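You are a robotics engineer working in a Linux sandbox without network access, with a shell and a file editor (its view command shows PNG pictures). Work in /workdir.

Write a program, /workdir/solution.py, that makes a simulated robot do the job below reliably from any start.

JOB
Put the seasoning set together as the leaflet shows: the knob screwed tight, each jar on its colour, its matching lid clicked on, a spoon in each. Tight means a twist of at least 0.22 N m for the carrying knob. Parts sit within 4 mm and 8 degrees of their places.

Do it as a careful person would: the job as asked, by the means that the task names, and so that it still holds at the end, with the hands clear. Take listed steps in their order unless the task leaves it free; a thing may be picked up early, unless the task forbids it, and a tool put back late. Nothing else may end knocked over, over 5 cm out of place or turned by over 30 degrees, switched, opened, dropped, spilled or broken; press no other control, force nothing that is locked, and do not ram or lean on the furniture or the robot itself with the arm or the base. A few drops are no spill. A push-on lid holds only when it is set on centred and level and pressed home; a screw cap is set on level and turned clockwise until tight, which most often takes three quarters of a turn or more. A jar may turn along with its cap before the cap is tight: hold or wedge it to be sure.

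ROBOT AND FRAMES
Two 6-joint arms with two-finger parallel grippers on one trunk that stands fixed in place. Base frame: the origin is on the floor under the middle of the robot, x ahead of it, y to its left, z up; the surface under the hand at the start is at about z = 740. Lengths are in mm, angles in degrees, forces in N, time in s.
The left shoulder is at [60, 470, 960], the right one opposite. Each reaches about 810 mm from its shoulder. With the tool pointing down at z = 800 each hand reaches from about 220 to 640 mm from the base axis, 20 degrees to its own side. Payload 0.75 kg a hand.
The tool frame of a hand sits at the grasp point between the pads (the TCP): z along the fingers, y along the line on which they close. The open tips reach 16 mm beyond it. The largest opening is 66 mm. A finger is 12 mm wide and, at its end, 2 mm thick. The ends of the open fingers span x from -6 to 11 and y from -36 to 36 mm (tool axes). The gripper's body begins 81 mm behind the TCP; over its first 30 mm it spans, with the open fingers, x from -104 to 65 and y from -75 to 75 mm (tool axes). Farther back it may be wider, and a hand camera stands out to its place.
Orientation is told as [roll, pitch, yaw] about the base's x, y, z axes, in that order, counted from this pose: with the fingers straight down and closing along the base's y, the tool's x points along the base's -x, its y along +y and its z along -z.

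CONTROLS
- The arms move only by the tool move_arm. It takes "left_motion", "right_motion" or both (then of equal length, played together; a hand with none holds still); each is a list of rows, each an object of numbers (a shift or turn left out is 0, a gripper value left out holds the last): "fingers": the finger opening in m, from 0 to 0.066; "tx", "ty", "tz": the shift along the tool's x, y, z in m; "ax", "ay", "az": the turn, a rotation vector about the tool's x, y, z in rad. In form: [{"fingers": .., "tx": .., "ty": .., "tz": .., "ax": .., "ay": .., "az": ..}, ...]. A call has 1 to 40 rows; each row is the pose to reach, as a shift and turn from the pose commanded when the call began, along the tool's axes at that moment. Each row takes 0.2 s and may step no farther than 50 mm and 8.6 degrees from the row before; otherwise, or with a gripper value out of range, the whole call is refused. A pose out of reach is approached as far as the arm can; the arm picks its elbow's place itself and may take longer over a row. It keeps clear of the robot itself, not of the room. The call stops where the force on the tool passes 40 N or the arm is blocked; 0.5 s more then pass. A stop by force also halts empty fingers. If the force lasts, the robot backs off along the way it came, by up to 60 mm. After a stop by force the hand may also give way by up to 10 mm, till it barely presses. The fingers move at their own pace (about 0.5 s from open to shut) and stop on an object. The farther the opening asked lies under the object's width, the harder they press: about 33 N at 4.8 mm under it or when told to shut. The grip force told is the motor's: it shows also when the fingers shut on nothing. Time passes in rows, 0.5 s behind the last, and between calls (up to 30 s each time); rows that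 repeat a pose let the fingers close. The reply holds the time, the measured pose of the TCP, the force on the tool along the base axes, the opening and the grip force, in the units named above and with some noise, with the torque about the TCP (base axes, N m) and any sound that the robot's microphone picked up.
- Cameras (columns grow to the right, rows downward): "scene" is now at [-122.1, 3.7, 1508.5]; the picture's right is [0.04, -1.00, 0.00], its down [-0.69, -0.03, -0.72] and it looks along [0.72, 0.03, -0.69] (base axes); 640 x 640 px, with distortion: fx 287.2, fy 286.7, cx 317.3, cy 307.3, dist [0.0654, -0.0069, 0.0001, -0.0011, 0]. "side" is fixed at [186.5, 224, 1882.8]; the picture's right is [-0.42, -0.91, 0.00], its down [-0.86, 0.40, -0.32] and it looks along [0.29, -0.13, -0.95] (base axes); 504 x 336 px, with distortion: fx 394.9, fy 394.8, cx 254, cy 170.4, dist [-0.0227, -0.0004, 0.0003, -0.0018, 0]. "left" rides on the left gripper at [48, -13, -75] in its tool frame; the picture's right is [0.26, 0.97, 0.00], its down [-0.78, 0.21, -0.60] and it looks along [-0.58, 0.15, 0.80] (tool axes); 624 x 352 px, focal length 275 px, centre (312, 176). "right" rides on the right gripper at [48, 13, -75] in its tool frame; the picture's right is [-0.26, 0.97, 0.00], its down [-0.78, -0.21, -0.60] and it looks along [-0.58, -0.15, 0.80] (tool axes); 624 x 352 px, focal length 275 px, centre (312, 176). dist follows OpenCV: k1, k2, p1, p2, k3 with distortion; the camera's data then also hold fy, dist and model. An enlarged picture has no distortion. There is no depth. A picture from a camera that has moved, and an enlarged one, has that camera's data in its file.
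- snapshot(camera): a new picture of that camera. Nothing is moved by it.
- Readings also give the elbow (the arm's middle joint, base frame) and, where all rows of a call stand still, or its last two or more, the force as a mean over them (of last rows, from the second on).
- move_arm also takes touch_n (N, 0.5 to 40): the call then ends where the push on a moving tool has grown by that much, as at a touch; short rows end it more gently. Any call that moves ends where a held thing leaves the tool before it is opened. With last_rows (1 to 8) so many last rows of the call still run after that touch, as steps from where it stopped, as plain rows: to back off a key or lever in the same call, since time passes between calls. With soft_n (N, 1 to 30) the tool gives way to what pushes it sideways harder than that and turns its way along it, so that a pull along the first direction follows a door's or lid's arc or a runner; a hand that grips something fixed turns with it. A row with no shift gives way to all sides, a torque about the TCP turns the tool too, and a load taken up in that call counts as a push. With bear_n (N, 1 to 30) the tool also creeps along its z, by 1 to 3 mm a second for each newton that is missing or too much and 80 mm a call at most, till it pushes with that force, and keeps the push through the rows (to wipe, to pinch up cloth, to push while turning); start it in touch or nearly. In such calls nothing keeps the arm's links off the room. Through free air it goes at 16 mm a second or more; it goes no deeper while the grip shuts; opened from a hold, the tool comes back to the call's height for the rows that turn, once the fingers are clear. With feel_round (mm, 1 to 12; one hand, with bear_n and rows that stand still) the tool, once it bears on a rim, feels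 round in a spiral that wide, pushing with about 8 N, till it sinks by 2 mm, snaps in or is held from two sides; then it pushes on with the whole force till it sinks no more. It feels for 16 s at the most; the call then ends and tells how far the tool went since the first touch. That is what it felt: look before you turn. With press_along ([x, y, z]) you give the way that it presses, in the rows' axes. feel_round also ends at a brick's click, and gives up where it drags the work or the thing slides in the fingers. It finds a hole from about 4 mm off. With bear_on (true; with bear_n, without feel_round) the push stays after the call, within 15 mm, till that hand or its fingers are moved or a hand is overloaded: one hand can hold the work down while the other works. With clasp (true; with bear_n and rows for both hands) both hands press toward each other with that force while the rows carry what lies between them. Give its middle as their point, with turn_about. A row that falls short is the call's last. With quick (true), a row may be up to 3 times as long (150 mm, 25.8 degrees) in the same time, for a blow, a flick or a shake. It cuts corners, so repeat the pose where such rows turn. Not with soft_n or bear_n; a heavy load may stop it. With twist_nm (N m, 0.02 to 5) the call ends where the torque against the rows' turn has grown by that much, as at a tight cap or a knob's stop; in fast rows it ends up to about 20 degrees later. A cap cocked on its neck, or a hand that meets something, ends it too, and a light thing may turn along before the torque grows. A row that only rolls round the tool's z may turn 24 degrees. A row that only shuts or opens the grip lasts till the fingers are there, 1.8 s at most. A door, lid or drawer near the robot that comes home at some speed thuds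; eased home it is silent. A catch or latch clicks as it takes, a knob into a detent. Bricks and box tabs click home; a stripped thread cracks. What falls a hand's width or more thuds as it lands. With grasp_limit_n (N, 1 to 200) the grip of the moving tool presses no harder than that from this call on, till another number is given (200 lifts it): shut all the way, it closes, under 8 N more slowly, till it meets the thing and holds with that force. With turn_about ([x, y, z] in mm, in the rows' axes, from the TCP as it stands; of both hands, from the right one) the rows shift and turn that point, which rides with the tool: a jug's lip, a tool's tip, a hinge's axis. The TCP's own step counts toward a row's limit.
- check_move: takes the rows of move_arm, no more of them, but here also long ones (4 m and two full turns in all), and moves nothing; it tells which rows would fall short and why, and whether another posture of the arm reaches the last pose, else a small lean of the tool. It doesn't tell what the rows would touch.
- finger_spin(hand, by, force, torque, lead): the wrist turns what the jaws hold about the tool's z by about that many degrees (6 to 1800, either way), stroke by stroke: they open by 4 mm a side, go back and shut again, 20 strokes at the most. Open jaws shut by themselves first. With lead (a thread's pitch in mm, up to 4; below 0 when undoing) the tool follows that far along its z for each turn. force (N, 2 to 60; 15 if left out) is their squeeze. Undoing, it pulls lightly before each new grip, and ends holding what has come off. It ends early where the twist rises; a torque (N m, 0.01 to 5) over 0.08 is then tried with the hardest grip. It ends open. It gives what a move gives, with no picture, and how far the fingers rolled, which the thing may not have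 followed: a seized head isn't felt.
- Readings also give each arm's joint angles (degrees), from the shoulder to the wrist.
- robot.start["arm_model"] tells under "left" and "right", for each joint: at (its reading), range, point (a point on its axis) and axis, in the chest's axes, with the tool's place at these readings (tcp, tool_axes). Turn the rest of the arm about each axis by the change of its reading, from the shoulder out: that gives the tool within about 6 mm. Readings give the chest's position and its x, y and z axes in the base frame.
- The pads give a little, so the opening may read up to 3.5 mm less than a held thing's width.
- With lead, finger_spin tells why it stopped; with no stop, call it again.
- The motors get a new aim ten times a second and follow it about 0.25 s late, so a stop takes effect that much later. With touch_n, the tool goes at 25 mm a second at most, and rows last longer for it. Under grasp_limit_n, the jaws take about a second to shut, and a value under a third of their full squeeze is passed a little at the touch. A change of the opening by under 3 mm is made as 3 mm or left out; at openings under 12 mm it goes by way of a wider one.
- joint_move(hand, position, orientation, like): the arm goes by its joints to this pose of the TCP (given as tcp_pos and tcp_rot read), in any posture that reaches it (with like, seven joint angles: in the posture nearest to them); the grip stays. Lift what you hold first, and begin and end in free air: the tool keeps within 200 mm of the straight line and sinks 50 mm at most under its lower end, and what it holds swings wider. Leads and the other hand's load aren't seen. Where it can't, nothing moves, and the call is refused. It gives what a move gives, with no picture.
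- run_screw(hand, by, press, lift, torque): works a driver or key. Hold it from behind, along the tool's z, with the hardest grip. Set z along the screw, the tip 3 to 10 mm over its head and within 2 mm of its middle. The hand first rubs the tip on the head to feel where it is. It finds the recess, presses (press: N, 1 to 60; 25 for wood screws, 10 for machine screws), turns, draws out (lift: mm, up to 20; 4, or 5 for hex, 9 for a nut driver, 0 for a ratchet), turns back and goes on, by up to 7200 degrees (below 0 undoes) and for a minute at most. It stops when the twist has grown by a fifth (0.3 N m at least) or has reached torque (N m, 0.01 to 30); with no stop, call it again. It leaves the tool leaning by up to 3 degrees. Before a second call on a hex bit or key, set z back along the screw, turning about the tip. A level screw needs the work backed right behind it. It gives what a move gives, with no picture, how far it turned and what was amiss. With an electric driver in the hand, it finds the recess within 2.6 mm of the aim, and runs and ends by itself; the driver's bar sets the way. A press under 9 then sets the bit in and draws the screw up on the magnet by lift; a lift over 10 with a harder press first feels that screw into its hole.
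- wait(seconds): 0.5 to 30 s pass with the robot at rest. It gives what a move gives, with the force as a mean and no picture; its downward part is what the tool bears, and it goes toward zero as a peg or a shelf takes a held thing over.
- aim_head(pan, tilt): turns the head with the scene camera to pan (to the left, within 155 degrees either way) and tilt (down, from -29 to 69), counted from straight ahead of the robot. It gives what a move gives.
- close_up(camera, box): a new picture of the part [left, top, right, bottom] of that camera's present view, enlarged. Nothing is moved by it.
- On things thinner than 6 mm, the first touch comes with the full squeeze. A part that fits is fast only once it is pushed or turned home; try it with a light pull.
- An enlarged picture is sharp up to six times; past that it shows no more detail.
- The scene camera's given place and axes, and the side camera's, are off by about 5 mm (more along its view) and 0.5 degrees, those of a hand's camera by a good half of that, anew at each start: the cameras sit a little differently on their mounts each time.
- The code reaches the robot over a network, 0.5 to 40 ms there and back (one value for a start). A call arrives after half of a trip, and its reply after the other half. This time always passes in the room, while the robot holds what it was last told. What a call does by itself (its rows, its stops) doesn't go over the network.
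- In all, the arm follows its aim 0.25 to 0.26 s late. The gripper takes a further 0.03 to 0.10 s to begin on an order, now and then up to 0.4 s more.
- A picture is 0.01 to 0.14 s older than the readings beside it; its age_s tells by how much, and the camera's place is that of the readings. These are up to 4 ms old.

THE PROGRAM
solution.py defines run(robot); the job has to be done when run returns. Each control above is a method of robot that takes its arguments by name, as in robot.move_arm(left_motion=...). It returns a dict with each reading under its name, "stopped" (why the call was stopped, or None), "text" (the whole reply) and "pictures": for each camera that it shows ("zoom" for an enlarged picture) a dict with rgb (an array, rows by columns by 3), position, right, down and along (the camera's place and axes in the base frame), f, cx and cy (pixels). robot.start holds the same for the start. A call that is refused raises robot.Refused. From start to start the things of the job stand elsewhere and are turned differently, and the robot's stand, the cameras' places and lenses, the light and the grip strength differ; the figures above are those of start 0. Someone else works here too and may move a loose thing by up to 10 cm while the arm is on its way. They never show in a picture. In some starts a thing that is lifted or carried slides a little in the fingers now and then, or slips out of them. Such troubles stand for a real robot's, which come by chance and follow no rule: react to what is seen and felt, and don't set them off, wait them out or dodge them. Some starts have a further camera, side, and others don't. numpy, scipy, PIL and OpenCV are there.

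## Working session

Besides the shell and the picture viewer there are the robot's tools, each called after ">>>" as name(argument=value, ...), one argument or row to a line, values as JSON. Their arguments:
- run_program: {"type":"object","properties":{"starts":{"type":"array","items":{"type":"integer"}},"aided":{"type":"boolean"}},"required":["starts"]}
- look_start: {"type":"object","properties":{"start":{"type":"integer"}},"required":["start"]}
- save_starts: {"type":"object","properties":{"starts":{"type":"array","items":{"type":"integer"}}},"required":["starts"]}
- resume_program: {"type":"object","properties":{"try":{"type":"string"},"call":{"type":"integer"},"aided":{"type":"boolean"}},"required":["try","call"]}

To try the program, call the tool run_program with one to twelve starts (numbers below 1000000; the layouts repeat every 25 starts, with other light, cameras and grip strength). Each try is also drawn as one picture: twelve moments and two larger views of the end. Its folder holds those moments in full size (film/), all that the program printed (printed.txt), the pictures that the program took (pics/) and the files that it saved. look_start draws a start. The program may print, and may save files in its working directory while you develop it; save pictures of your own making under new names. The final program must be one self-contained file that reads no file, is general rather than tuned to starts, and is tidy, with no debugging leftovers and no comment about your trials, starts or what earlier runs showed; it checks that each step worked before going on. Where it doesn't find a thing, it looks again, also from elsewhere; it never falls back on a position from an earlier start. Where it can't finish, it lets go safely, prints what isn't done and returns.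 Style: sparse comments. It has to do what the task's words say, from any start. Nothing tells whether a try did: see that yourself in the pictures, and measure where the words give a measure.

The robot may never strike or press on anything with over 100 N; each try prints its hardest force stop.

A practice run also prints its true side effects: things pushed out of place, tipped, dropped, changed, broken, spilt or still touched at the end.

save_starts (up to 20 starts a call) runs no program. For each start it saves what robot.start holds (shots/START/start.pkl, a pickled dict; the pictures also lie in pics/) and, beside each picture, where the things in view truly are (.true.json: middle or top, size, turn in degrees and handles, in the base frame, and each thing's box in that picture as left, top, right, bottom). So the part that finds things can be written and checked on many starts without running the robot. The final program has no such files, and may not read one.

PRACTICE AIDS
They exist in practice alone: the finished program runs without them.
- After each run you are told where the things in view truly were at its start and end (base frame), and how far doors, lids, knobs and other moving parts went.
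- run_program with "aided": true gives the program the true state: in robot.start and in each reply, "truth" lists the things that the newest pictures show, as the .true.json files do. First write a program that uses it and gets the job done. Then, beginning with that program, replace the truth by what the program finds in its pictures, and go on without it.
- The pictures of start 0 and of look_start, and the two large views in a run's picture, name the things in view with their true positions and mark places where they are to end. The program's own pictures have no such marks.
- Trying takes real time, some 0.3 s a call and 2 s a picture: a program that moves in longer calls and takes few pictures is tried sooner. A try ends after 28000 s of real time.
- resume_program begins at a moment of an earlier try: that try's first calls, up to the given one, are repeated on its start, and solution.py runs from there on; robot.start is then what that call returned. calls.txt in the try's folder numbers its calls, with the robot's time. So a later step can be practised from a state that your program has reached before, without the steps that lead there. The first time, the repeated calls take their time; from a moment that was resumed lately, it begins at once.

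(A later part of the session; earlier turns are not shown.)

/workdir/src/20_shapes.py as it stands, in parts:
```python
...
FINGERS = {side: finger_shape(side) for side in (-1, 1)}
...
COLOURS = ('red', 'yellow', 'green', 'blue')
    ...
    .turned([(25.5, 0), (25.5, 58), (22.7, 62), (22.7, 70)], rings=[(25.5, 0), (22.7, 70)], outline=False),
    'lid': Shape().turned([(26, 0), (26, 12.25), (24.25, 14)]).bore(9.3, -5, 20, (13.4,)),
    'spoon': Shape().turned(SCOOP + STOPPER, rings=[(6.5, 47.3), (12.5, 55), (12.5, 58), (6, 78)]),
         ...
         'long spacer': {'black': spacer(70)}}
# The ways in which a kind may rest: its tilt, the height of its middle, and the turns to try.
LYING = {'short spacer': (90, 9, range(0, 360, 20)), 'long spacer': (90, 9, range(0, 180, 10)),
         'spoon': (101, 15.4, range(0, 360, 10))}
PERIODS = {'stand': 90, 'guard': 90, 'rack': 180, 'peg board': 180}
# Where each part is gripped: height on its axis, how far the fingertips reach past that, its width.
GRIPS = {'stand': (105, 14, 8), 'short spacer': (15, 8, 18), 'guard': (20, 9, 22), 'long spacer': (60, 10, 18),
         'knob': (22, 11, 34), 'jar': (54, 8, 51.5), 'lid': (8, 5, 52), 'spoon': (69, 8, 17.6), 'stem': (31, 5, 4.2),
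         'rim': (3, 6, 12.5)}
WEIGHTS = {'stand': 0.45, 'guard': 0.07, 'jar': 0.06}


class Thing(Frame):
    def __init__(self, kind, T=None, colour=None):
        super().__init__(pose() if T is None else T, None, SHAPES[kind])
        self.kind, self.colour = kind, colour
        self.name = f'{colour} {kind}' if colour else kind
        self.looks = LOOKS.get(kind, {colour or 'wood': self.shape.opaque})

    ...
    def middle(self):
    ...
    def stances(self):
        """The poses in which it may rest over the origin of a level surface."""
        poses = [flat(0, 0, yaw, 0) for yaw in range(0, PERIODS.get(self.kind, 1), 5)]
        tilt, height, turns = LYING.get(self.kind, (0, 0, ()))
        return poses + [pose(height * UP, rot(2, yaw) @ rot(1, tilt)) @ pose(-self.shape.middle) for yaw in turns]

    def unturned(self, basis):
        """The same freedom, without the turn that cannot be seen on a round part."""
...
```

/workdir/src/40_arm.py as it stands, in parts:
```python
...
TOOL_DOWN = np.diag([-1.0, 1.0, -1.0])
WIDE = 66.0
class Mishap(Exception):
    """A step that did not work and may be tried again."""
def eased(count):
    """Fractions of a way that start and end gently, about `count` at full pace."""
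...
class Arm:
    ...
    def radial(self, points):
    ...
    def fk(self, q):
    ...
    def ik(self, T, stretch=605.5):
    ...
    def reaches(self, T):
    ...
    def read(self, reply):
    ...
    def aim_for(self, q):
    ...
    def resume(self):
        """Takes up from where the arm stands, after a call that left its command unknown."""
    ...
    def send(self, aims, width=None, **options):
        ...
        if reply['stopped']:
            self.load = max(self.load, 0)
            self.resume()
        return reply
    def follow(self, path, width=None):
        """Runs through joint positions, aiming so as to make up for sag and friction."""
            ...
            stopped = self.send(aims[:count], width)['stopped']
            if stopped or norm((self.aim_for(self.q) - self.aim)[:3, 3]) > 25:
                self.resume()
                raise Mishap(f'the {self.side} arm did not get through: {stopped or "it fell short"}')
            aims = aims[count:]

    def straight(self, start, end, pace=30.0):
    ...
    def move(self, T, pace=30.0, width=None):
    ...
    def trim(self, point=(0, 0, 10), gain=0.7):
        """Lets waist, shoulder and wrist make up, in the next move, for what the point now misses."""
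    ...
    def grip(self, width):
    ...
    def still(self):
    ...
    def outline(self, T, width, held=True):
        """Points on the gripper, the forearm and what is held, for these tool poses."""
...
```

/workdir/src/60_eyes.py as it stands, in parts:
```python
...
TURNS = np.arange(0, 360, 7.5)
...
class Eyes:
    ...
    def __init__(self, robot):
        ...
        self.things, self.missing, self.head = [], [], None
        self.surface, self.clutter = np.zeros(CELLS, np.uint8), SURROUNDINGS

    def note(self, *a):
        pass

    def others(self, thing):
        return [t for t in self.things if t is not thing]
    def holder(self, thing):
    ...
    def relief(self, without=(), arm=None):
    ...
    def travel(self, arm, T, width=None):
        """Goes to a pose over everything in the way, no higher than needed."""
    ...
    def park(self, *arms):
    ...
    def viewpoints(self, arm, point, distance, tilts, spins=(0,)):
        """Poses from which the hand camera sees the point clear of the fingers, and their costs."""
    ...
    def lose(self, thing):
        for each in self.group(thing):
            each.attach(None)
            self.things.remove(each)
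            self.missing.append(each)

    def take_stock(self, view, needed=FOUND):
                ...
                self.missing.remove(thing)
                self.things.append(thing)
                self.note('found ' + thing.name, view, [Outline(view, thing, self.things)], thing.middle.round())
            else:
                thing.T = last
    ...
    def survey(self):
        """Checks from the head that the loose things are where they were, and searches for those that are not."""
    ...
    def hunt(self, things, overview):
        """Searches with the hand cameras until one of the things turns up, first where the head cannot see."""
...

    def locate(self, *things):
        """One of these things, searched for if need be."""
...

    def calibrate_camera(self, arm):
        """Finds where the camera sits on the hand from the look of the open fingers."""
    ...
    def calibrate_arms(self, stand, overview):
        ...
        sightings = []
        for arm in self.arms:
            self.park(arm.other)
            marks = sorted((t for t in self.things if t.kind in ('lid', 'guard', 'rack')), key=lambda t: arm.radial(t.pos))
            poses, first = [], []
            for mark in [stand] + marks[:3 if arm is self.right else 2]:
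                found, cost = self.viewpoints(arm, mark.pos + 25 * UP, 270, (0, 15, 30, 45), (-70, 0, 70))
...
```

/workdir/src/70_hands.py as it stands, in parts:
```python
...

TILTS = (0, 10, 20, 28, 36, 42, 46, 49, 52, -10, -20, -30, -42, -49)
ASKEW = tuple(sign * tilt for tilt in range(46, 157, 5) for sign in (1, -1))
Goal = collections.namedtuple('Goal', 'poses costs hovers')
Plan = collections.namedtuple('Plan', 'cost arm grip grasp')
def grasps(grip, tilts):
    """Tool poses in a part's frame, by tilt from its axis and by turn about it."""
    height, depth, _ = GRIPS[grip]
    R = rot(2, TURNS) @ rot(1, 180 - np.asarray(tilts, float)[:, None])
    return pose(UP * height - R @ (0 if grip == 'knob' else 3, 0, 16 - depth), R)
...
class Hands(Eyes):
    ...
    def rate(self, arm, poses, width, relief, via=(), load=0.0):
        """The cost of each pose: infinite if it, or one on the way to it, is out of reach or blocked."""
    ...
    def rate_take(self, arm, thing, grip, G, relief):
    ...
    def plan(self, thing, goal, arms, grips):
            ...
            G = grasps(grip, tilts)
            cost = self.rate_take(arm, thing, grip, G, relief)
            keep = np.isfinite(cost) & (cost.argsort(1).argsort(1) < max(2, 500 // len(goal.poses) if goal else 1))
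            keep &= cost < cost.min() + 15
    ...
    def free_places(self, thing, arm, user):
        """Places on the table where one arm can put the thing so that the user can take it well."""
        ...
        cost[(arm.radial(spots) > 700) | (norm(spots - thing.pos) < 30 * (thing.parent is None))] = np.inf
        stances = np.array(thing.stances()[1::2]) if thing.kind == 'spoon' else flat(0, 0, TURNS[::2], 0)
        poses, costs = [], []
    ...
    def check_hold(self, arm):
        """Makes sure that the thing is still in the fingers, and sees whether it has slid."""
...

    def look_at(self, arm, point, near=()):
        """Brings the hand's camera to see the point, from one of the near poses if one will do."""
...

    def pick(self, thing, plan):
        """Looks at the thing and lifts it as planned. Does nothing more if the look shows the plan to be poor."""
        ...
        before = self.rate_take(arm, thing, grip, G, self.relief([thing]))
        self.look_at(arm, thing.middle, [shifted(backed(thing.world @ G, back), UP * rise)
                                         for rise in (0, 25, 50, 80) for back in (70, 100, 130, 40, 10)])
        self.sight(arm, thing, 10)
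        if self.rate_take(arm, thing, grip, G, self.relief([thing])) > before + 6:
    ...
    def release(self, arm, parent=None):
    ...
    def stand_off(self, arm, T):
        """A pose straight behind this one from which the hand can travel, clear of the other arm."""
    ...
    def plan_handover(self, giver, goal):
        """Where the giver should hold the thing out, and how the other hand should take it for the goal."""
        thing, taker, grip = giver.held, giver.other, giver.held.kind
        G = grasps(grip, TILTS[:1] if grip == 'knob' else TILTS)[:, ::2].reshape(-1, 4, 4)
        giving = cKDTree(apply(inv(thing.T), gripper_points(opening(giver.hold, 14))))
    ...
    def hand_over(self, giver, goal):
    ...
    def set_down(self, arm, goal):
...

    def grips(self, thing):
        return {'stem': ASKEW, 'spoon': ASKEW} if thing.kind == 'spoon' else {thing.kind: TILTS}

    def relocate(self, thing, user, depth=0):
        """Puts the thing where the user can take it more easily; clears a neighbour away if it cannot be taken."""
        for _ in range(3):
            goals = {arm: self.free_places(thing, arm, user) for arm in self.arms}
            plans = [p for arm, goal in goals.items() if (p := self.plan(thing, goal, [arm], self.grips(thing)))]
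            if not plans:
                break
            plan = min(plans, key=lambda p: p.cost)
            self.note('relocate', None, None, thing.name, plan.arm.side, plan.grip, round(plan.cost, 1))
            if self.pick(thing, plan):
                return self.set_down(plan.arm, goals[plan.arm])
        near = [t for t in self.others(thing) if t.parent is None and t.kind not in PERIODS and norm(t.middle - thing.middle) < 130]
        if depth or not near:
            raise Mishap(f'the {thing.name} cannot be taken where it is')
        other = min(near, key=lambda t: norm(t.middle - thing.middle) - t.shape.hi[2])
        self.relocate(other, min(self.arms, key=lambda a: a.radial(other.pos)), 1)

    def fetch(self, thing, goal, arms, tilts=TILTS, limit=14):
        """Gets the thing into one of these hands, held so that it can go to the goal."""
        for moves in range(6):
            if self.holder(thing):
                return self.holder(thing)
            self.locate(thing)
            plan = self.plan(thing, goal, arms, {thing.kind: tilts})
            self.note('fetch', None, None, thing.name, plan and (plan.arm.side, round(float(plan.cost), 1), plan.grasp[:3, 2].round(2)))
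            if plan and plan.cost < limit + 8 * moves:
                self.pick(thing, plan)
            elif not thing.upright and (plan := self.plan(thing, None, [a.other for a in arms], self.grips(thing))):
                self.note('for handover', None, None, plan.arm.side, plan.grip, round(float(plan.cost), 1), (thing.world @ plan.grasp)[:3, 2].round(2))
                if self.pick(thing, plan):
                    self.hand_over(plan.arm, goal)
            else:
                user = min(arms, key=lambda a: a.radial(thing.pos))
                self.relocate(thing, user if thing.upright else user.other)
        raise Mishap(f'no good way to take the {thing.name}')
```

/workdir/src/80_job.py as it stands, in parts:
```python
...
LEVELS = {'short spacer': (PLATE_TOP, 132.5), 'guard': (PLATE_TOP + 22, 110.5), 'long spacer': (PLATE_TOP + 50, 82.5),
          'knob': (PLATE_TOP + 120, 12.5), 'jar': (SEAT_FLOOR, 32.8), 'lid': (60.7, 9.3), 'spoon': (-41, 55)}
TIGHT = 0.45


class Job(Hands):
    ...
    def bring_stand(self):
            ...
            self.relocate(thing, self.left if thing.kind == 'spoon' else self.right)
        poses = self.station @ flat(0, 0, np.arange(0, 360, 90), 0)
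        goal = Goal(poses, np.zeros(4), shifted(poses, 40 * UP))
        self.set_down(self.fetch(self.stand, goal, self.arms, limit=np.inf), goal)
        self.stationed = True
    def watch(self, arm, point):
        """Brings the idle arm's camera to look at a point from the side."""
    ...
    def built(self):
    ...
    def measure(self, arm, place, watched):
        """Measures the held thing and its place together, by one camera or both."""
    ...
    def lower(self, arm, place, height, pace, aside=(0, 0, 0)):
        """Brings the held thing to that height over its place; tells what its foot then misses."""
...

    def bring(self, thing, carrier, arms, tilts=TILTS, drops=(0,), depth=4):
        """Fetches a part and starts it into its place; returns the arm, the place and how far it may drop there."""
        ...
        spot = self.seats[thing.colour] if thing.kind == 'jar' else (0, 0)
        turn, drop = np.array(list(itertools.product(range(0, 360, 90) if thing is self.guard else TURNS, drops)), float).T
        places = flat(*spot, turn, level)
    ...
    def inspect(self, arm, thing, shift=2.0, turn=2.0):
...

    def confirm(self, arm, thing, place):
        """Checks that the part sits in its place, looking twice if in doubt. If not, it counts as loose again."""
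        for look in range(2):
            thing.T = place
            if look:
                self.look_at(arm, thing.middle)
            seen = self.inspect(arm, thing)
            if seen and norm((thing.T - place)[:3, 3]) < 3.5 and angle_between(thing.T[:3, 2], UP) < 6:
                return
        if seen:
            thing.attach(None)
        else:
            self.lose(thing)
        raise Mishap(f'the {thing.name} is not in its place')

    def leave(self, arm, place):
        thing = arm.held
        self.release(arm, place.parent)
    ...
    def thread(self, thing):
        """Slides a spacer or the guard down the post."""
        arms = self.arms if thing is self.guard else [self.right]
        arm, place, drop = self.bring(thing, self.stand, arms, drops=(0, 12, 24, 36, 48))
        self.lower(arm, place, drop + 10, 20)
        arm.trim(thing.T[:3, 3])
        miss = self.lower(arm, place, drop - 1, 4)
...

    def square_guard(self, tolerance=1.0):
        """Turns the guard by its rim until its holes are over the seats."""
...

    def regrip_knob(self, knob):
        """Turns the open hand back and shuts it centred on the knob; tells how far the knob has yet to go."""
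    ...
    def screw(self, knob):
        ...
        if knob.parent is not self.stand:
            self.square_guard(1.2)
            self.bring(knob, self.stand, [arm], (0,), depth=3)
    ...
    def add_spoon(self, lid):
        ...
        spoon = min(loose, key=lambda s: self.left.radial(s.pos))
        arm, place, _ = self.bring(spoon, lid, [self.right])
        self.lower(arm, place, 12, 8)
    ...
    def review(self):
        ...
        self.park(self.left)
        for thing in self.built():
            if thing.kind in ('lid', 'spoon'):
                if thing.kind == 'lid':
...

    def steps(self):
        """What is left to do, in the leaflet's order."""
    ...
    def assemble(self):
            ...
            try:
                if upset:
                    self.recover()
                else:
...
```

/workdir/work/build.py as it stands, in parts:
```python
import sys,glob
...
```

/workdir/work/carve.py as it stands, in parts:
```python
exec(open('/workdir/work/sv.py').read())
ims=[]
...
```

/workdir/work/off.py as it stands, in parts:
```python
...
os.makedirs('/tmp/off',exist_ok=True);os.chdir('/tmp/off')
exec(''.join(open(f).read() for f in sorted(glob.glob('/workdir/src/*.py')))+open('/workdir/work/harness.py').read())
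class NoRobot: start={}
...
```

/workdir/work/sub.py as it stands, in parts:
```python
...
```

View /workdir/work/t.png

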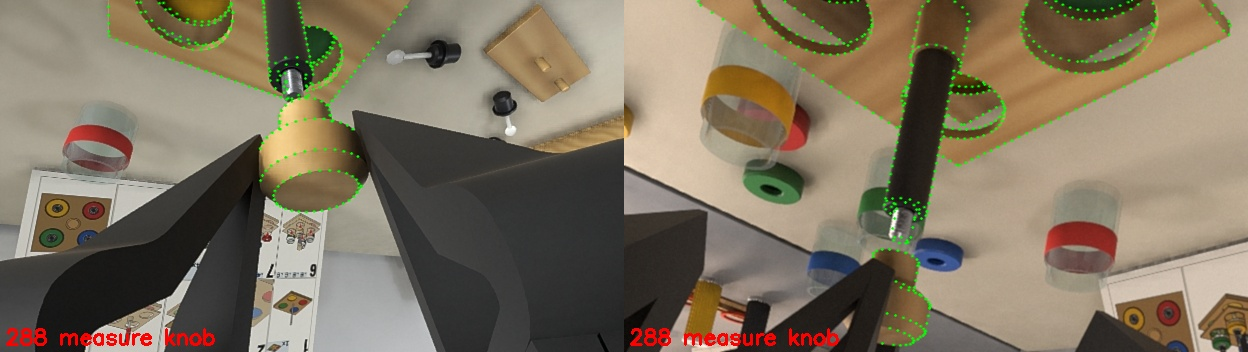

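```bash
cd /workdir; cp -r src /tmp/src_029; cat > /tmp/ed.py <<'E'
import sys; sys.path.insert(0,'/workdir/work')
from sub import *
# ---- shapes
between('src/20_shapes.py',"# The ways in which a kind may rest","PERIODS =",'''# The ways in which a kind may rest other than upright: its tilt, the height of its middle, the step between turns.
FALLEN = {'short spacer': [(90, 9, 20)], 'long spacer': [(90, 9, 10)], 'spoon': [(101, 15.4, 10)],
          'jar': [(90, 25.8, 15), (180, 35, 360)], 'lid': [(180, 7, 360), (90, 26, 15)],
          'knob': [(180, 16, 360), (90, 17, 20), (65.7, 15.1, 20)]}
''')
between('src/20_shapes.py',"GRIPS = {","WEIGHTS",'''GRIPS = {'stand': (105, 14, 8), 'short spacer': (15, 8, 18), 'guard': (20, 9, 22), 'long spacer': (60, 10, 18),
         'knob': (22, 11, 34), 'jar': (54, 8, 51.5), 'lid': (8, 5, 52), 'spoon': (69, 8, 17.6), 'stem': (31, 5, 4.2),
         'short spacer foot': (4, 5, 18), 'long spacer foot': (14, 5, 18), 'knob foot': (4, 6, 18.8),
         'jar foot': (16, 9, 51.5), 'lid foot': (6, 5, 52)}
''')
sub('src/20_shapes.py',"WEIGHTS = {'stand': 0.45, 'guard': 0.07, 'jar': 0.06}","WEIGHTS = {'stand': 0.45, 'guard': 0.07, 'jar': 0.06, 'jar foot': 0.06}")
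sub('src/20_shapes.py',"""        tilt, height, turns = LYING.get(self.kind, (0, 0, ()))
        return poses + [pose(height * UP, rot(2, yaw) @ rot(1, tilt)) @ pose(-self.shape.middle) for yaw in turns]
""","""        return poses + [pose(height * UP, rot(2, yaw) @ rot(1, tilt)) @ pose(-self.shape.middle)
                        for tilt, height, step in FALLEN.get(self.kind, ()) for yaw in range(0, 360, step)]
""")
sub('src/20_shapes.py',"        self.kind, self.colour = kind, colour\n","        self.kind, self.colour, self.strayed = kind, colour, False\n")
sub('src/20_shapes.py',"(24.25, 14)]).bore(9.3, -5, 20, (13.4,)),","(24.25, 14)]).bore(9.3, -5, 20, (13.4,)).bore(23.2, -5, 9.3, (0, 9.3)),")
# ---- arm
sub('src/40_arm.py',"""            if stopped or norm((self.aim_for(self.q) - self.aim)[:3, 3]) > 25:
                self.resume()
""","""            if stopped or norm((self.aim_for(self.q) - self.aim)[:3, 3]) > 25:
                if not stopped:
                    self.send([self.aim @ from_twist(to_twist(inv(self.aim) @ self.aim_for(self.q)) * s) for s in eased(8)])
                self.resume()
""")
sub('src/40_arm.py',"            self.load = max(self.load, 0)\n","            self.load = max(self.load, 0)\n")
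# ---- eyes
sub('src/60_eyes.py',"        self.surface, self.clutter = np.zeros(CELLS, np.uint8), SURROUNDINGS\n","        self.surface, self.clutter = np.zeros(CELLS, np.uint8), SURROUNDINGS\n        self.failures, self.random = 0, np.random.default_rng(0)\n")
sub('src/60_eyes.py',"    def others(self, thing):",'''    def varied(self, cost):
        """Costs that are shaken more after each failure, so that a new try differs from the last."""
        return cost + min(self.failures, 3) * 1.2 * self.random.random(np.shape(cost))

    def others(self, thing):''')
sub('src/60_eyes.py',"            each.attach(None)\n","            each.attach(None)\n            each.strayed = True\n")
between('src/60_eyes.py',"    def locate(self, *things):","    def calibrate_camera",'''    def look_at(self, arm, thing, near=np.zeros((0, 4, 4))):
        """Brings the hand's camera to see the thing: from one of the near poses if they will do, else from a new side."""
        near = near[arm.reaches(near)]
        near = near[self.relief(arm=arm.other).open(arm.outline(near, WIDE))]
        poses, cost = self.viewpoints(arm, thing.middle, 210, (0, 15, 30, 45, 55), (-60, 0, 60))
        cost += 7 + 3 * poses[:, 2, 2] + 6 * ramp(norm((poses @ arm.camera.T)[:, :3, 3] - arm.camera.pos), 170, 60)
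        best = np.argsort(cost)[:40]
        poses, cost = np.concatenate([near, poses[best]]), np.r_[0.1 * np.arange(len(near)), cost[best]]
        if not len(poses):
            raise Mishap(f'the {arm.side} hand cannot get a view of the {thing.name}')
        points = apply(thing.world, thing.shape.cloud(thing.shape.radius / 3))
        seen = [(view.visible(points, self.others(thing), -1.0) & view.inside(view.project(points), 12)).mean()
                for view in map(arm.view_from, poses)]
        self.travel(arm, poses[np.argmin(self.varied(cost) + 14 * ramp(np.array(seen), 0.8, 0))], WIDE)

    def examine(self, thing):
        """Settles how a thing rests by looking at it closely from two sides."""
        arm, views = min(self.arms, key=lambda a: a.radial(thing.pos)), []
        self.park(arm.other)
        for _ in range(2):
            self.look_at(arm, thing)
            views.append(arm.still())
        last, thing.strayed = thing.T, False
        score = search(views, thing, self.others(thing), thing.middle[:2] + [[-45], [45]])
        for view in views:
            self.note('examine ' + thing.name, view, [Outline(view, thing, self.things)], round(score, 2), thing.middle.round(), thing.axis.round(2))
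        if score < FOUND:
            thing.T = last
            self.lose(thing)
            raise Mishap(f'the {thing.name} is not where it seemed to be')

    def locate(self, *things):
        """One of these things, searched for if need be."""
        if not any(thing in self.things for thing in things):
            self.hunt(things, self.survey())
        found = [thing for thing in things if thing in self.things]
        if not found:
            raise Mishap(f'the {things[0].name} is nowhere to be seen')
        return found

''')
# ---- hands
sub('src/70_hands.py',"TILTS = (0, 10, 20, 28, 36, 42, 46, 49, 52, -10, -20, -30, -42, -49)\n","STEEP = (0, 10, 20, 28, -10, -20, -30)\nTILTS = STEEP + (36, 42, 46, 49, 52, -42, -49)\nUNDER = tuple(range(90, 271, 10))\n")
sub('src/70_hands.py',"    R = rot(2, TURNS) @ rot(1, 180","    R = rot(2, TURNS[3::6] if grip == 'guard' else TURNS) @ rot(1, 180")
sub('src/70_hands.py','''    """Tool poses in a part's frame, by tilt from its axis and by turn about it."""''','''    """Tool poses in a part's frame, by tilt from its axis and by turn about it. The guard's hub holds in eight turns."""''')
sub('src/70_hands.py',"            cost = self.rate_take(arm, thing, grip, G, relief)\n            keep","            cost = self.varied(self.rate_take(arm, thing, grip, G, relief))\n            keep")
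between('src/70_hands.py',"    def look_at(","    def pick(","")
sub('src/70_hands.py',"""        self.look_at(arm, thing.middle, [shifted(backed(thing.world @ G, back), UP * rise)
                                         for rise in (0, 25, 50, 80) for back in (70, 100, 130, 40, 10)])
""","""        self.look_at(arm, thing, np.array([shifted(backed(thing.world @ G, back), UP * rise)
                                           for rise in (0, 25, 50, 80) for back in (70, 100, 130, 40, 10)]))
""")
sub('src/70_hands.py',"G = grasps(grip, TILTS[:1] if grip == 'knob' else TILTS)[:, ::2]","G = grasps(grip, (0,) if grip == 'knob' else TILTS if grip == 'spoon' else STEEP)[:, ::2]")
sub('src/70_hands.py',"np.array(thing.stances()[1::2]) if thing.kind == 'spoon'","np.array(thing.stances()[1:37:2]) if thing.kind == 'spoon'")
between('src/70_hands.py',"    def grips(self, thing):",None,'''    def relocate(self, thing, user, depth=0):
        """Puts the thing where the user can take it easily, standing it up if it has fallen over."""
        for _ in range(3):
            self.make_sure_of(thing)
            goals = {arm: self.free_places(thing, arm, user) for arm in self.arms}
            grips = SPOON_GRIPS if thing.kind == 'spoon' else {thing.kind: TILTS}
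            plans = [p for arm, goal in goals.items() if (p := self.plan(thing, goal, [arm], grips))]
            if not thing.upright and thing.kind != 'spoon' and (p := self.plan(thing, None, self.arms, {thing.kind + ' foot': UNDER})):
                plans.append(p._replace(cost=p.cost + 20))
            if not plans:
                break
            plan = min(plans, key=lambda p: p.cost)
            self.note('relocate', None, None, thing.name, plan.arm.side, plan.grip, round(plan.cost, 1))
            if self.pick(thing, plan):
                arm = plan.arm if plan.grip in grips else self.hand_over(plan.arm, goals[plan.arm.other])
                return self.set_down(arm, goals[arm])
        near = [t for t in self.others(thing) if t.parent is None and t.kind not in PERIODS and norm(t.middle - thing.middle) < 130]
        if depth or not near:
            raise Mishap(f'the {thing.name} cannot be taken where it is')
        other = min(near, key=lambda t: self.varied(norm(t.middle - thing.middle) / 10 - t.shape.hi[2] / 10))
        self.relocate(other, min(self.arms, key=lambda a: a.radial(other.pos)), 1)

    def make_sure_of(self, thing):
        self.locate(thing)
        if thing.strayed and thing.kind not in PERIODS:
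            self.examine(thing)

    def fetch(self, thing, goal, arms, tilts, limit=14):
        """Gets the thing into one of these hands, held so that it can go to the goal."""
        for moves in range(6):
            if self.holder(thing):
                return self.holder(thing)
            self.make_sure_of(thing)
            plan = self.plan(thing, goal, arms, {thing.kind: tilts})
            self.note('fetch', None, None, thing.name, plan and (plan.arm.side, round(float(plan.cost), 1), plan.grasp[:3, 2].round(2)))
            lying_spoon = thing.kind == 'spoon' and not thing.upright
            if plan and plan.cost < limit + 8 * moves:
                self.pick(thing, plan)
            elif lying_spoon and (plan := self.plan(thing, None, [a.other for a in arms], SPOON_GRIPS)):
                self.note('for handover', None, None, plan.arm.side, plan.grip, round(float(plan.cost), 1), (thing.world @ plan.grasp)[:3, 2].round(2))
                if self.pick(thing, plan):
                    self.hand_over(plan.arm, goal)
            else:
                user = min(arms, key=lambda a: a.radial(thing.pos))
                self.relocate(thing, user.other if thing.kind == 'spoon' else user)
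        raise Mishap(f'there is no good way to take the {thing.name}')
''')
sub('src/70_hands.py',"Goal = collections","SPOON_GRIPS = {'stem': ASKEW, 'spoon': ASKEW}\nGoal = collections")
sub('src/60_eyes.py',"                self.things.append(thing)\n","                self.things.append(thing)\n                thing.strayed |= not thing.upright and thing.kind != 'spoon'\n")
# ---- job
sub('src/80_job.py',"self.fetch(self.stand, goal, self.arms, limit=np.inf)","self.fetch(self.stand, goal, self.arms, TILTS, np.inf)")
sub('src/80_job.py',"def bring(self, thing, carrier, arms, tilts=TILTS,","def bring(self, thing, carrier, arms, tilts=STEEP,")
sub('src/80_job.py',"""        arms = self.arms if thing is self.guard else [self.right]
        arm, place, drop = self.bring(thing, self.stand, arms, drops=(0, 12, 24, 36, 48))
        self.lower(arm, place, drop + 10, 20)
""","""        arms, tilts = (self.arms, TILTS) if thing is self.guard else ([self.right], STEEP + (36,))
        arm, place, drop = self.bring(thing, self.stand, arms, tilts, (0, 12, 24, 36, 48))
        self.lower(arm, place, drop + 10, 20)
""")
sub('src/80_job.py',"self.bring(spoon, lid, [self.right])","self.bring(spoon, lid, [self.right], TILTS)")
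between('src/80_job.py',"    def confirm(","    def leave(",'''    def confirm(self, arm, thing, place):
        """Checks that the part sits in its place, from several sides if in doubt. If not, it counts as loose again."""
        for look in range(3):
            thing.T = place
            if look:
                self.look_at(arm, thing)
            seen = self.inspect(arm, thing)
            if seen and norm((thing.T - place)[:3, 3]) < 6.5 and angle_between(thing.T[:3, 2], UP) < 7:
                thing.T = pose(place[:3, 3], rot(2, heading(thing.T[:3, 0])))
                return
        if seen:
            thing.attach(None)
        else:
            self.lose(thing)
        raise Mishap(f'the {thing.name} is not in its place')

''')
between('src/80_job.py',"    def square_guard(","    def regrip_knob(",'''    def square_guard(self):
        """Nudges the guard near a corner with shut fingers until its holes are over the seats."""
        arm, guard = self.right, self.guard
        for _ in range(4):
            if abs(self.skew()) < 1.2:
                return
            self.park(arm.other)
            way = np.sign(self.skew())
            beside, touch = (flat(0, 0, SIDES, 0) @ pose((x, -68 * way, 13), rot(2, 90 * way) @ TOOL_DOWN) for x in (96, 89))
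            side = np.argmin(self.varied(self.rate(arm, guard.world @ beside, 0, self.relief([guard, self.stand]))))
            self.travel(arm, shifted(guard.world @ beside[side], 35 * UP), 0)
            self.inspect(arm, guard, 0.5, 3)
            pivot, turn = guard.world, 0
            for T in (beside[side], touch[side]):
                arm.trim()
                arm.move(pivot @ T, 8)
            for _ in range(5):
                skew = self.skew()
                if skew * way < 0.6:
                    break
                arm.follow(arm.ik(pivot @ flat(0, 0, turn - skew * eased(abs(skew) / 1.2), 0) @ touch[side]))
                turn, guard.T = turn - skew, guard.T @ flat(0, 0, -skew, 0)
                self.inspect(arm, guard, 0.5, 3)
            arm.move(pivot @ flat(0, 0, turn, 0) @ beside[side], 8)
            arm.move(shifted(arm.fk(arm.goal), 50 * UP), 15, WIDE)
            self.inspect(arm, guard, 0.5, 3)
        raise Mishap('the guard does not stay over the seats')

''')
sub('src/80_job.py',"self.square_guard(1.2)","self.square_guard()",2)
sub('src/80_job.py',"TIGHT = 0.45\n","SIDES = np.arange(0, 360, 90)\nTIGHT = 0.45\n")
sub('src/80_job.py',"flat(0, 0, np.arange(0, 360, 90), 0)","flat(0, 0, SIDES, 0)")
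sub('src/80_job.py',"range(0, 360, 90) if thing is self.guard","SIDES if thing is self.guard")
between('src/80_job.py',"        for thing in self.built():\n            if thing.kind in ('lid', 'spoon')","    def steps",'''        for spoon in [t for t in self.built() if t.kind == 'spoon']:
            self.look_at(self.right, spoon)
            self.confirm(self.right, spoon, spoon.T)

''')
sub('src/80_job.py',"""        for arm in self.arms:
            if arm.held and arm.held is not self.stand:""","""        for arm in self.arms:
            if not arm.held and norm(arm.tool.pos - arm.other.tool.pos) < 130 and arm.tool.pos[2] > TABLE + 200:
                arm.move(self.stand_off(arm, arm.fk(arm.goal)), 20)
        for arm in self.arms:
            if arm.held and arm.held is not self.stand:""")
sub('src/80_job.py',"            try:\n                if upset:","            self.failures = failures[name]\n            try:\n                if upset:")
E
python3 /tmp/ed.py && python3 work/build.py && sed -n '/def recover/,$p' src/80_job.py
```

```text
    def recover(self):
        """Frees the hands after a mishap and looks at how things stand."""
        for arm in self.arms:
            if arm.held and not self.holds(arm):
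                self.lose(arm.held)
                arm.held = None
            arm.load = WEIGHTS.get(arm.hold, 0) if arm.held else 0
            if not arm.held and arm.width < GRIPS.get(arm.hold, [0, 0, 0])[2] + 5:
                arm.grip(opening(arm.hold, 14))
        for arm in self.arms:
            if not arm.held and norm(arm.tool.pos - arm.other.tool.pos) < 130 and arm.tool.pos[2] > TABLE + 200:
                arm.move(self.stand_off(arm, arm.fk(arm.goal)), 20)
        for arm in self.arms:
            if arm.held and arm.held is not self.stand:
                self.park(arm.other)
                self.set_down(arm, self.free_places(arm.held, arm, arm))
        if self.seats and not self.holder(self.stand):
            self.survey()

    def assemble(self):
        """Works through the steps, trying each again after mishaps."""
        failures, upset = collections.Counter(), False
        while max(failures.values(), default=0) < 7:
            name, step = (self.steps() + [('the last check', self.review)])[0]
            self.failures = failures[name]
            try:
                if upset:
                    self.recover()
                else:
                    step()
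                    self.passed(name)
                    if step == self.review:
                        return self.park(*self.arms)
                upset = False
            except (Mishap, self.robot.Refused) as mishap:
                print(f'Trouble with {name}: {mishap}.')
                failures[name] += 1
                upset = True

    def passed(self, name):
        pass
```

```bash
cd /workdir; python3 - <<'E'
import sys; sys.path.insert(0,'/workdir/work')
from sub import *
sub('src/80_job.py',"if not arm.held and arm.width < GRIPS.get(arm.hold, [0, 0, 0])[2] + 5:","if arm.hold and not arm.held and 2 < arm.width < GRIPS[arm.hold][2] + 5:")
exec(open('/workdir/work/sv.py').read())
B={}
for s in range(15):
    D=survey(s); t=[t for t in D['truth'] if 'base' in t['name']][0]; B[s]=[round(v) for v in t['centre'][:2]]
print(B)
open('/workdir/work/harness.py','a').write(f'''BASES={B}
def layout(robot):
    t=[t for t in robot.start['truth'] if 'base' in t['name']][0]['centre']
    return min(BASES,key=lambda s:abs(BASES[s][0]-t[0])+abs(BASES[s][1]-t[1]))
def until(job,name):
    steps=job.steps
    class Done(Exception): pass
    def st():
        r=steps()
        if r[0][0]==name: raise Done
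        return r
    job.__class__.steps_=job.__class__.steps
    Job.steps=lambda self: st()
    try: job.assemble()
    except Done: pass
    finally: Job.steps=Job.steps_
def true_of(job,name):
    job.robot.snapshot(camera='scene')
    return [(*map(round,t['centre']),t['yaw'],t.get('tilt')) for t in job.robot.truth if name in t['name']]
''')
E
cat > work/e13.py <<'E'
def knob_trials(job):
    global SIDES
    until(job,'guard'); SIDES=SIDES+(9 if job.L%2 else -12); until(job,'long spacer'); SIDES=np.arange(0,360,90); until(job,'knob')
    print('skew',job.skew(),true_of(job,'guard'),true_of(job,'base'))
    job.square_guard(); print('skew',job.skew(),true_of(job,'guard'),true_of(job,'base'))
    arm=job.right; knob=job.parts['knob']
    def enter(self,arm,place,depth):
        thing, entry = arm.held, LEVELS[arm.held.kind][1]
        self.travel(arm, shifted(place.world, (entry + 24) * UP) @ inv(thing.T))
        self.check_hold(arm)
        watched = self.watch(arm.other, apply(place.world, (entry - 20) * UP))
        for a in (self.aside,(0,0),(-1,0),(0,0)):
            aside = rot(2, arm.q[0]) @ (*a, 0)
            self.measure(arm, place, watched)
            for height in (15, 9, 4):
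                miss = self.lower(arm, place, entry + height, 3, aside)
                arm.trim(thing.T[:3, 3], 0.8 if height > 10 else 0.6)
                if height == 9: self.measure(arm, place, watched)
            loc=lambda m:(rot(2,-arm.q[0])@m).round(1)
            m0=loc(miss); m1 = loc(self.lower(arm, place, entry - 3, 1.2, aside)); m2=loc(self.lower(arm, place, entry - 8, 1.2, aside))
            tw=Frame(place.T@flat(0,0,40,0),place.parent)
            arm.follow(arm.ik(shifted(place.world@flat(0,0,40*eased(7),0),(entry-8)*UP+aside)@inv(thing.T)))
            m3=loc(arm.miss(thing.T[:3,3]))
            self.measure(arm,place,watched)
            seen=to_twist(inv(place.world)@thing.world)
            print(a,m0,m1,m2,m3,'seen',(rot(2,-arm.q[0])@(thing.pos-place.pos)-entry*UP).round(1),round(angle_between(thing.axis,UP),1),true_of(job,'knob')[0][2::2])
            if m3[2]<4.5: return
            self.lower(arm, tw, entry + 24, 12)
        raise Mishap('not in')
    Job.enter=enter
    for job.aside in [(0,0),(1.2,0),(-1.2,0),(0,1.2),(0,-1.2),(0,0),(2.4,0),(-2.4,0),(0,2.4),(0,-2.4)]:
        try:
            job.bring(knob, job.stand, [arm], (0,), depth=3)
            job.release(arm, job.stand); knob.T=flat(0,0,0,145)
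            arm.move(shifted(arm.fk(arm.goal),40*UP),15); knob.attach(None)
        except Mishap as m:
            print('mishap',m); job.recover()
def drops(job):
    until(job,'moving the stand')
    rng=np.random.default_rng(job.L)
    _search=search;k=[0]
    def search_(views,thing,others,area=AREA):
        if thing.strayed or area is not AREA:
            k[0]+=1
            if thing is job.victim: pickle.dump(dict(name=thing.name,area=area,truth=job.robot.truth,others=[(o.kind,o.colour,o.world) for o in others],views=[dict(rgb=v.rgb,f=v.f,c=v.centre,cam=v.camera.world,blockers=[(('F',[s for s in FINGERS if FINGERS[s] is b.shape] or [0]),b.world) for b in v.blockers]) for v in views]),open(f'search{job.robot.n:04d}.pkl','wb'))
        return _search(views,thing,others,area)
    globals()['search']=search_
    cs=list(COLOURS);rng.shuffle(cs)
    todo=[(cs[0]+' jar',90),(cs[1]+' lid',180),('knob',90),(cs[2]+' jar',180),('knob',180),('long spacer',90),(cs[3]+' lid',90),('short spacer',90)]
    for name,tilt in todo[job.L%2*2:]+todo[:job.L%2*2]:
        thing=job.victim=job.parts[name]
        try:
            job.make_sure_of(thing)
            plan=job.plan(thing,None,job.arms,{thing.kind:(46,49,52) if thing.kind!='knob' or tilt==180 else (0,20)}) or job.plan(thing,None,job.arms,{thing.kind:TILTS})
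            if not plan or not job.pick(thing,plan): print('skip',name);continue
            arm=plan.arm
            room=job.room([thing])*(arm.radial(GRID)<600)*(GRID[...,0]>300)*(GRID[...,0]<560)*(np.abs(GRID[...,1])<400)
            spot=GRID.reshape(-1,3)[np.argmax(np.minimum(room,80)+5*rng.random(CELLS))]
            R=Rotation.random(6000,random_state=1).as_matrix()
            relief=job.relief();best=None
            for h in (60,80,100,120,150,180,220):
                T=pose(spot+h*UP,R)@pose(-thing.shape.middle)@inv(thing.T)
                c=np.abs(np.arccos(R[:,2,2])/DEG-tilt)+1000*~arm.reaches(T)
                T=T[np.argsort(c)[:30]];c=np.sort(c)[:30]+1000*~relief.open(arm.outline(T,WIDE))+h/8
                if best is None or c.min()<best[0]: best=c.min(),T[np.argmin(c)],h
            job.travel(arm,best[1]);arm.grip(WIDE);arm.held=None;arm.load=0;job.lose(thing);job.robot.wait(seconds=2)
            job.park(*job.arms)
            print('DROP',name,tilt,'h',best[2],'at',spot[:2],'true',true_of(job,name),end=' ')
            log('DROP',name,true_of(job,name))
            for tries in range(3):
                job.failures=tries
                try:
                    if tries: job.recover()
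                    job.make_sure_of(thing);print('est',thing.middle.round(),thing.axis.round(1),end=' ')
                    if not thing.upright: job.relocate(thing,job.right)
                    job.park(*job.arms);print('->',true_of(job,name));break
                except Mishap as m: print('mishap',job.robot.n,m)
            else: job.recover()
        except Mishap as m:
            print('mishap0',job.robot.n,m); job.recover()
def experiment(robot):
    job=Job(Counted(robot));job.L=layout(robot);job.victim=None
    (knob_trials if job.L in(1,4) else drops)(job);print(f'real {time.time()-T0:.0f}')
E
python3 work/build.py work/e13.py; cat > /tmp/a.py <<'E'
exec(open('/workdir/work/off.py').read())
job=load('029_start1','finding_the_parts');job.failures=1;job.random=np.random.default_rng(0)
for t in job.things: t.strayed=False
job.travel=lambda arm,T,w=None: print('travel',arm.side,T[:3,3].round(),T[:3,2].round(2))
import time
for name in ('red jar','red lid','knob','long spacer','short spacer'):
    t=job.parts[name];T0_=t.T;t0=time.time()
    job.look_at(job.right,t)
    for k in (1,len(t.stances())//3,len(t.stances())-1):
        st=t.stances()[k];t.T=shifted(st,T0_[:3,3]*(1,1,0)+TABLE*UP)
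        goals={arm:job.free_places(t,arm,job.right) for arm in job.arms}
        ps=[job.plan(t,g,[a],{t.kind:TILTS}) for a,g in goals.items()]+[job.plan(t,None,job.arms,{t.kind+' foot':UNDER})]
        print(name,t.axis.round(1),[p and (p.arm.side,round(p.cost,1)) for p in ps],end=' ')
        p=ps[-1]
        if p:
            p.arm.held=t;p.arm.hold=p.grip;t.parent=p.arm.tool;t.T=inv(p.grasp)
            job.note=lambda *a: print(a[4],end=' ')
            try: job.plan_handover(p.arm,goals[p.arm.other])
            except Mishap as m: print(m,end='')
            p.arm.held=None;t.parent=None
        print()
    t.T=T0_;print(time.time()-t0)
E
python3 /tmp/a.py
```

```text
{0: [511, -15], 1: [535, -47], 2: [524, 28], 3: [470, 38], 4: [480, -90], 5: [563, -3], 6: [386, 18], 7: [541, -167], 8: [534, -43], 9: [629, -101], 10: [547, -180], 11: [508, 53], 12: [567, -78], 13: [529, -70], 14: [504, -57]}
travel right [ 569. -232.  900.] [ 0.07  0.25 -0.97]
red jar [1. 0. 0.] [None, None, ('right', np.float64(0.4))] 5.5 
red jar [-0.3  1.   0. ] [None, None, ('right', np.float64(1.2))] 5.6 
red jar [ 0.  0. -1.] [None, None, ('right', np.float64(0.7))] 11.7 
4.4946229457855225
travel right [ 375. -338.  877.] [-0.  0. -1.]
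red lid [ 0.  0. -1.] [None, None, ('right', np.float64(0.3))] 10.1 
red lid [0. 1. 0.] [None, ('right', np.float64(6.7)), ('right', np.float64(0.5))] 7.2 
red lid [ 1.  -0.3  0. ] [None, ('right', np.float64(3.7)), ('right', np.float64(0.6))] 7.2 
4.0125439167022705
travel right [300. -40. 877.] [ 0.    0.26 -0.97]
knob [ 0.  0. -1.] [None, None, ('left', np.float64(0.1))] 7.2 
knob [-0.9 -0.3  0. ] [None, None, ('right', np.float64(1.1))] 7.9 
knob [ 0.9 -0.3  0.4] [('left', np.float64(12.9)), ('right', np.float64(8.7)), ('left', np.float64(1.7))] 9.3 
1.7541375160217285Traceback (most recent call last):
  File "/tmp/a.py", line 8, in <module>
    job.look_at(job.right,t)
    ~~~~~~~~~~~^^^^^^^^^^^^^
  File "<string>", line 1180, in look_at
Mishap: the right hand cannot get a view of the long spacer
```

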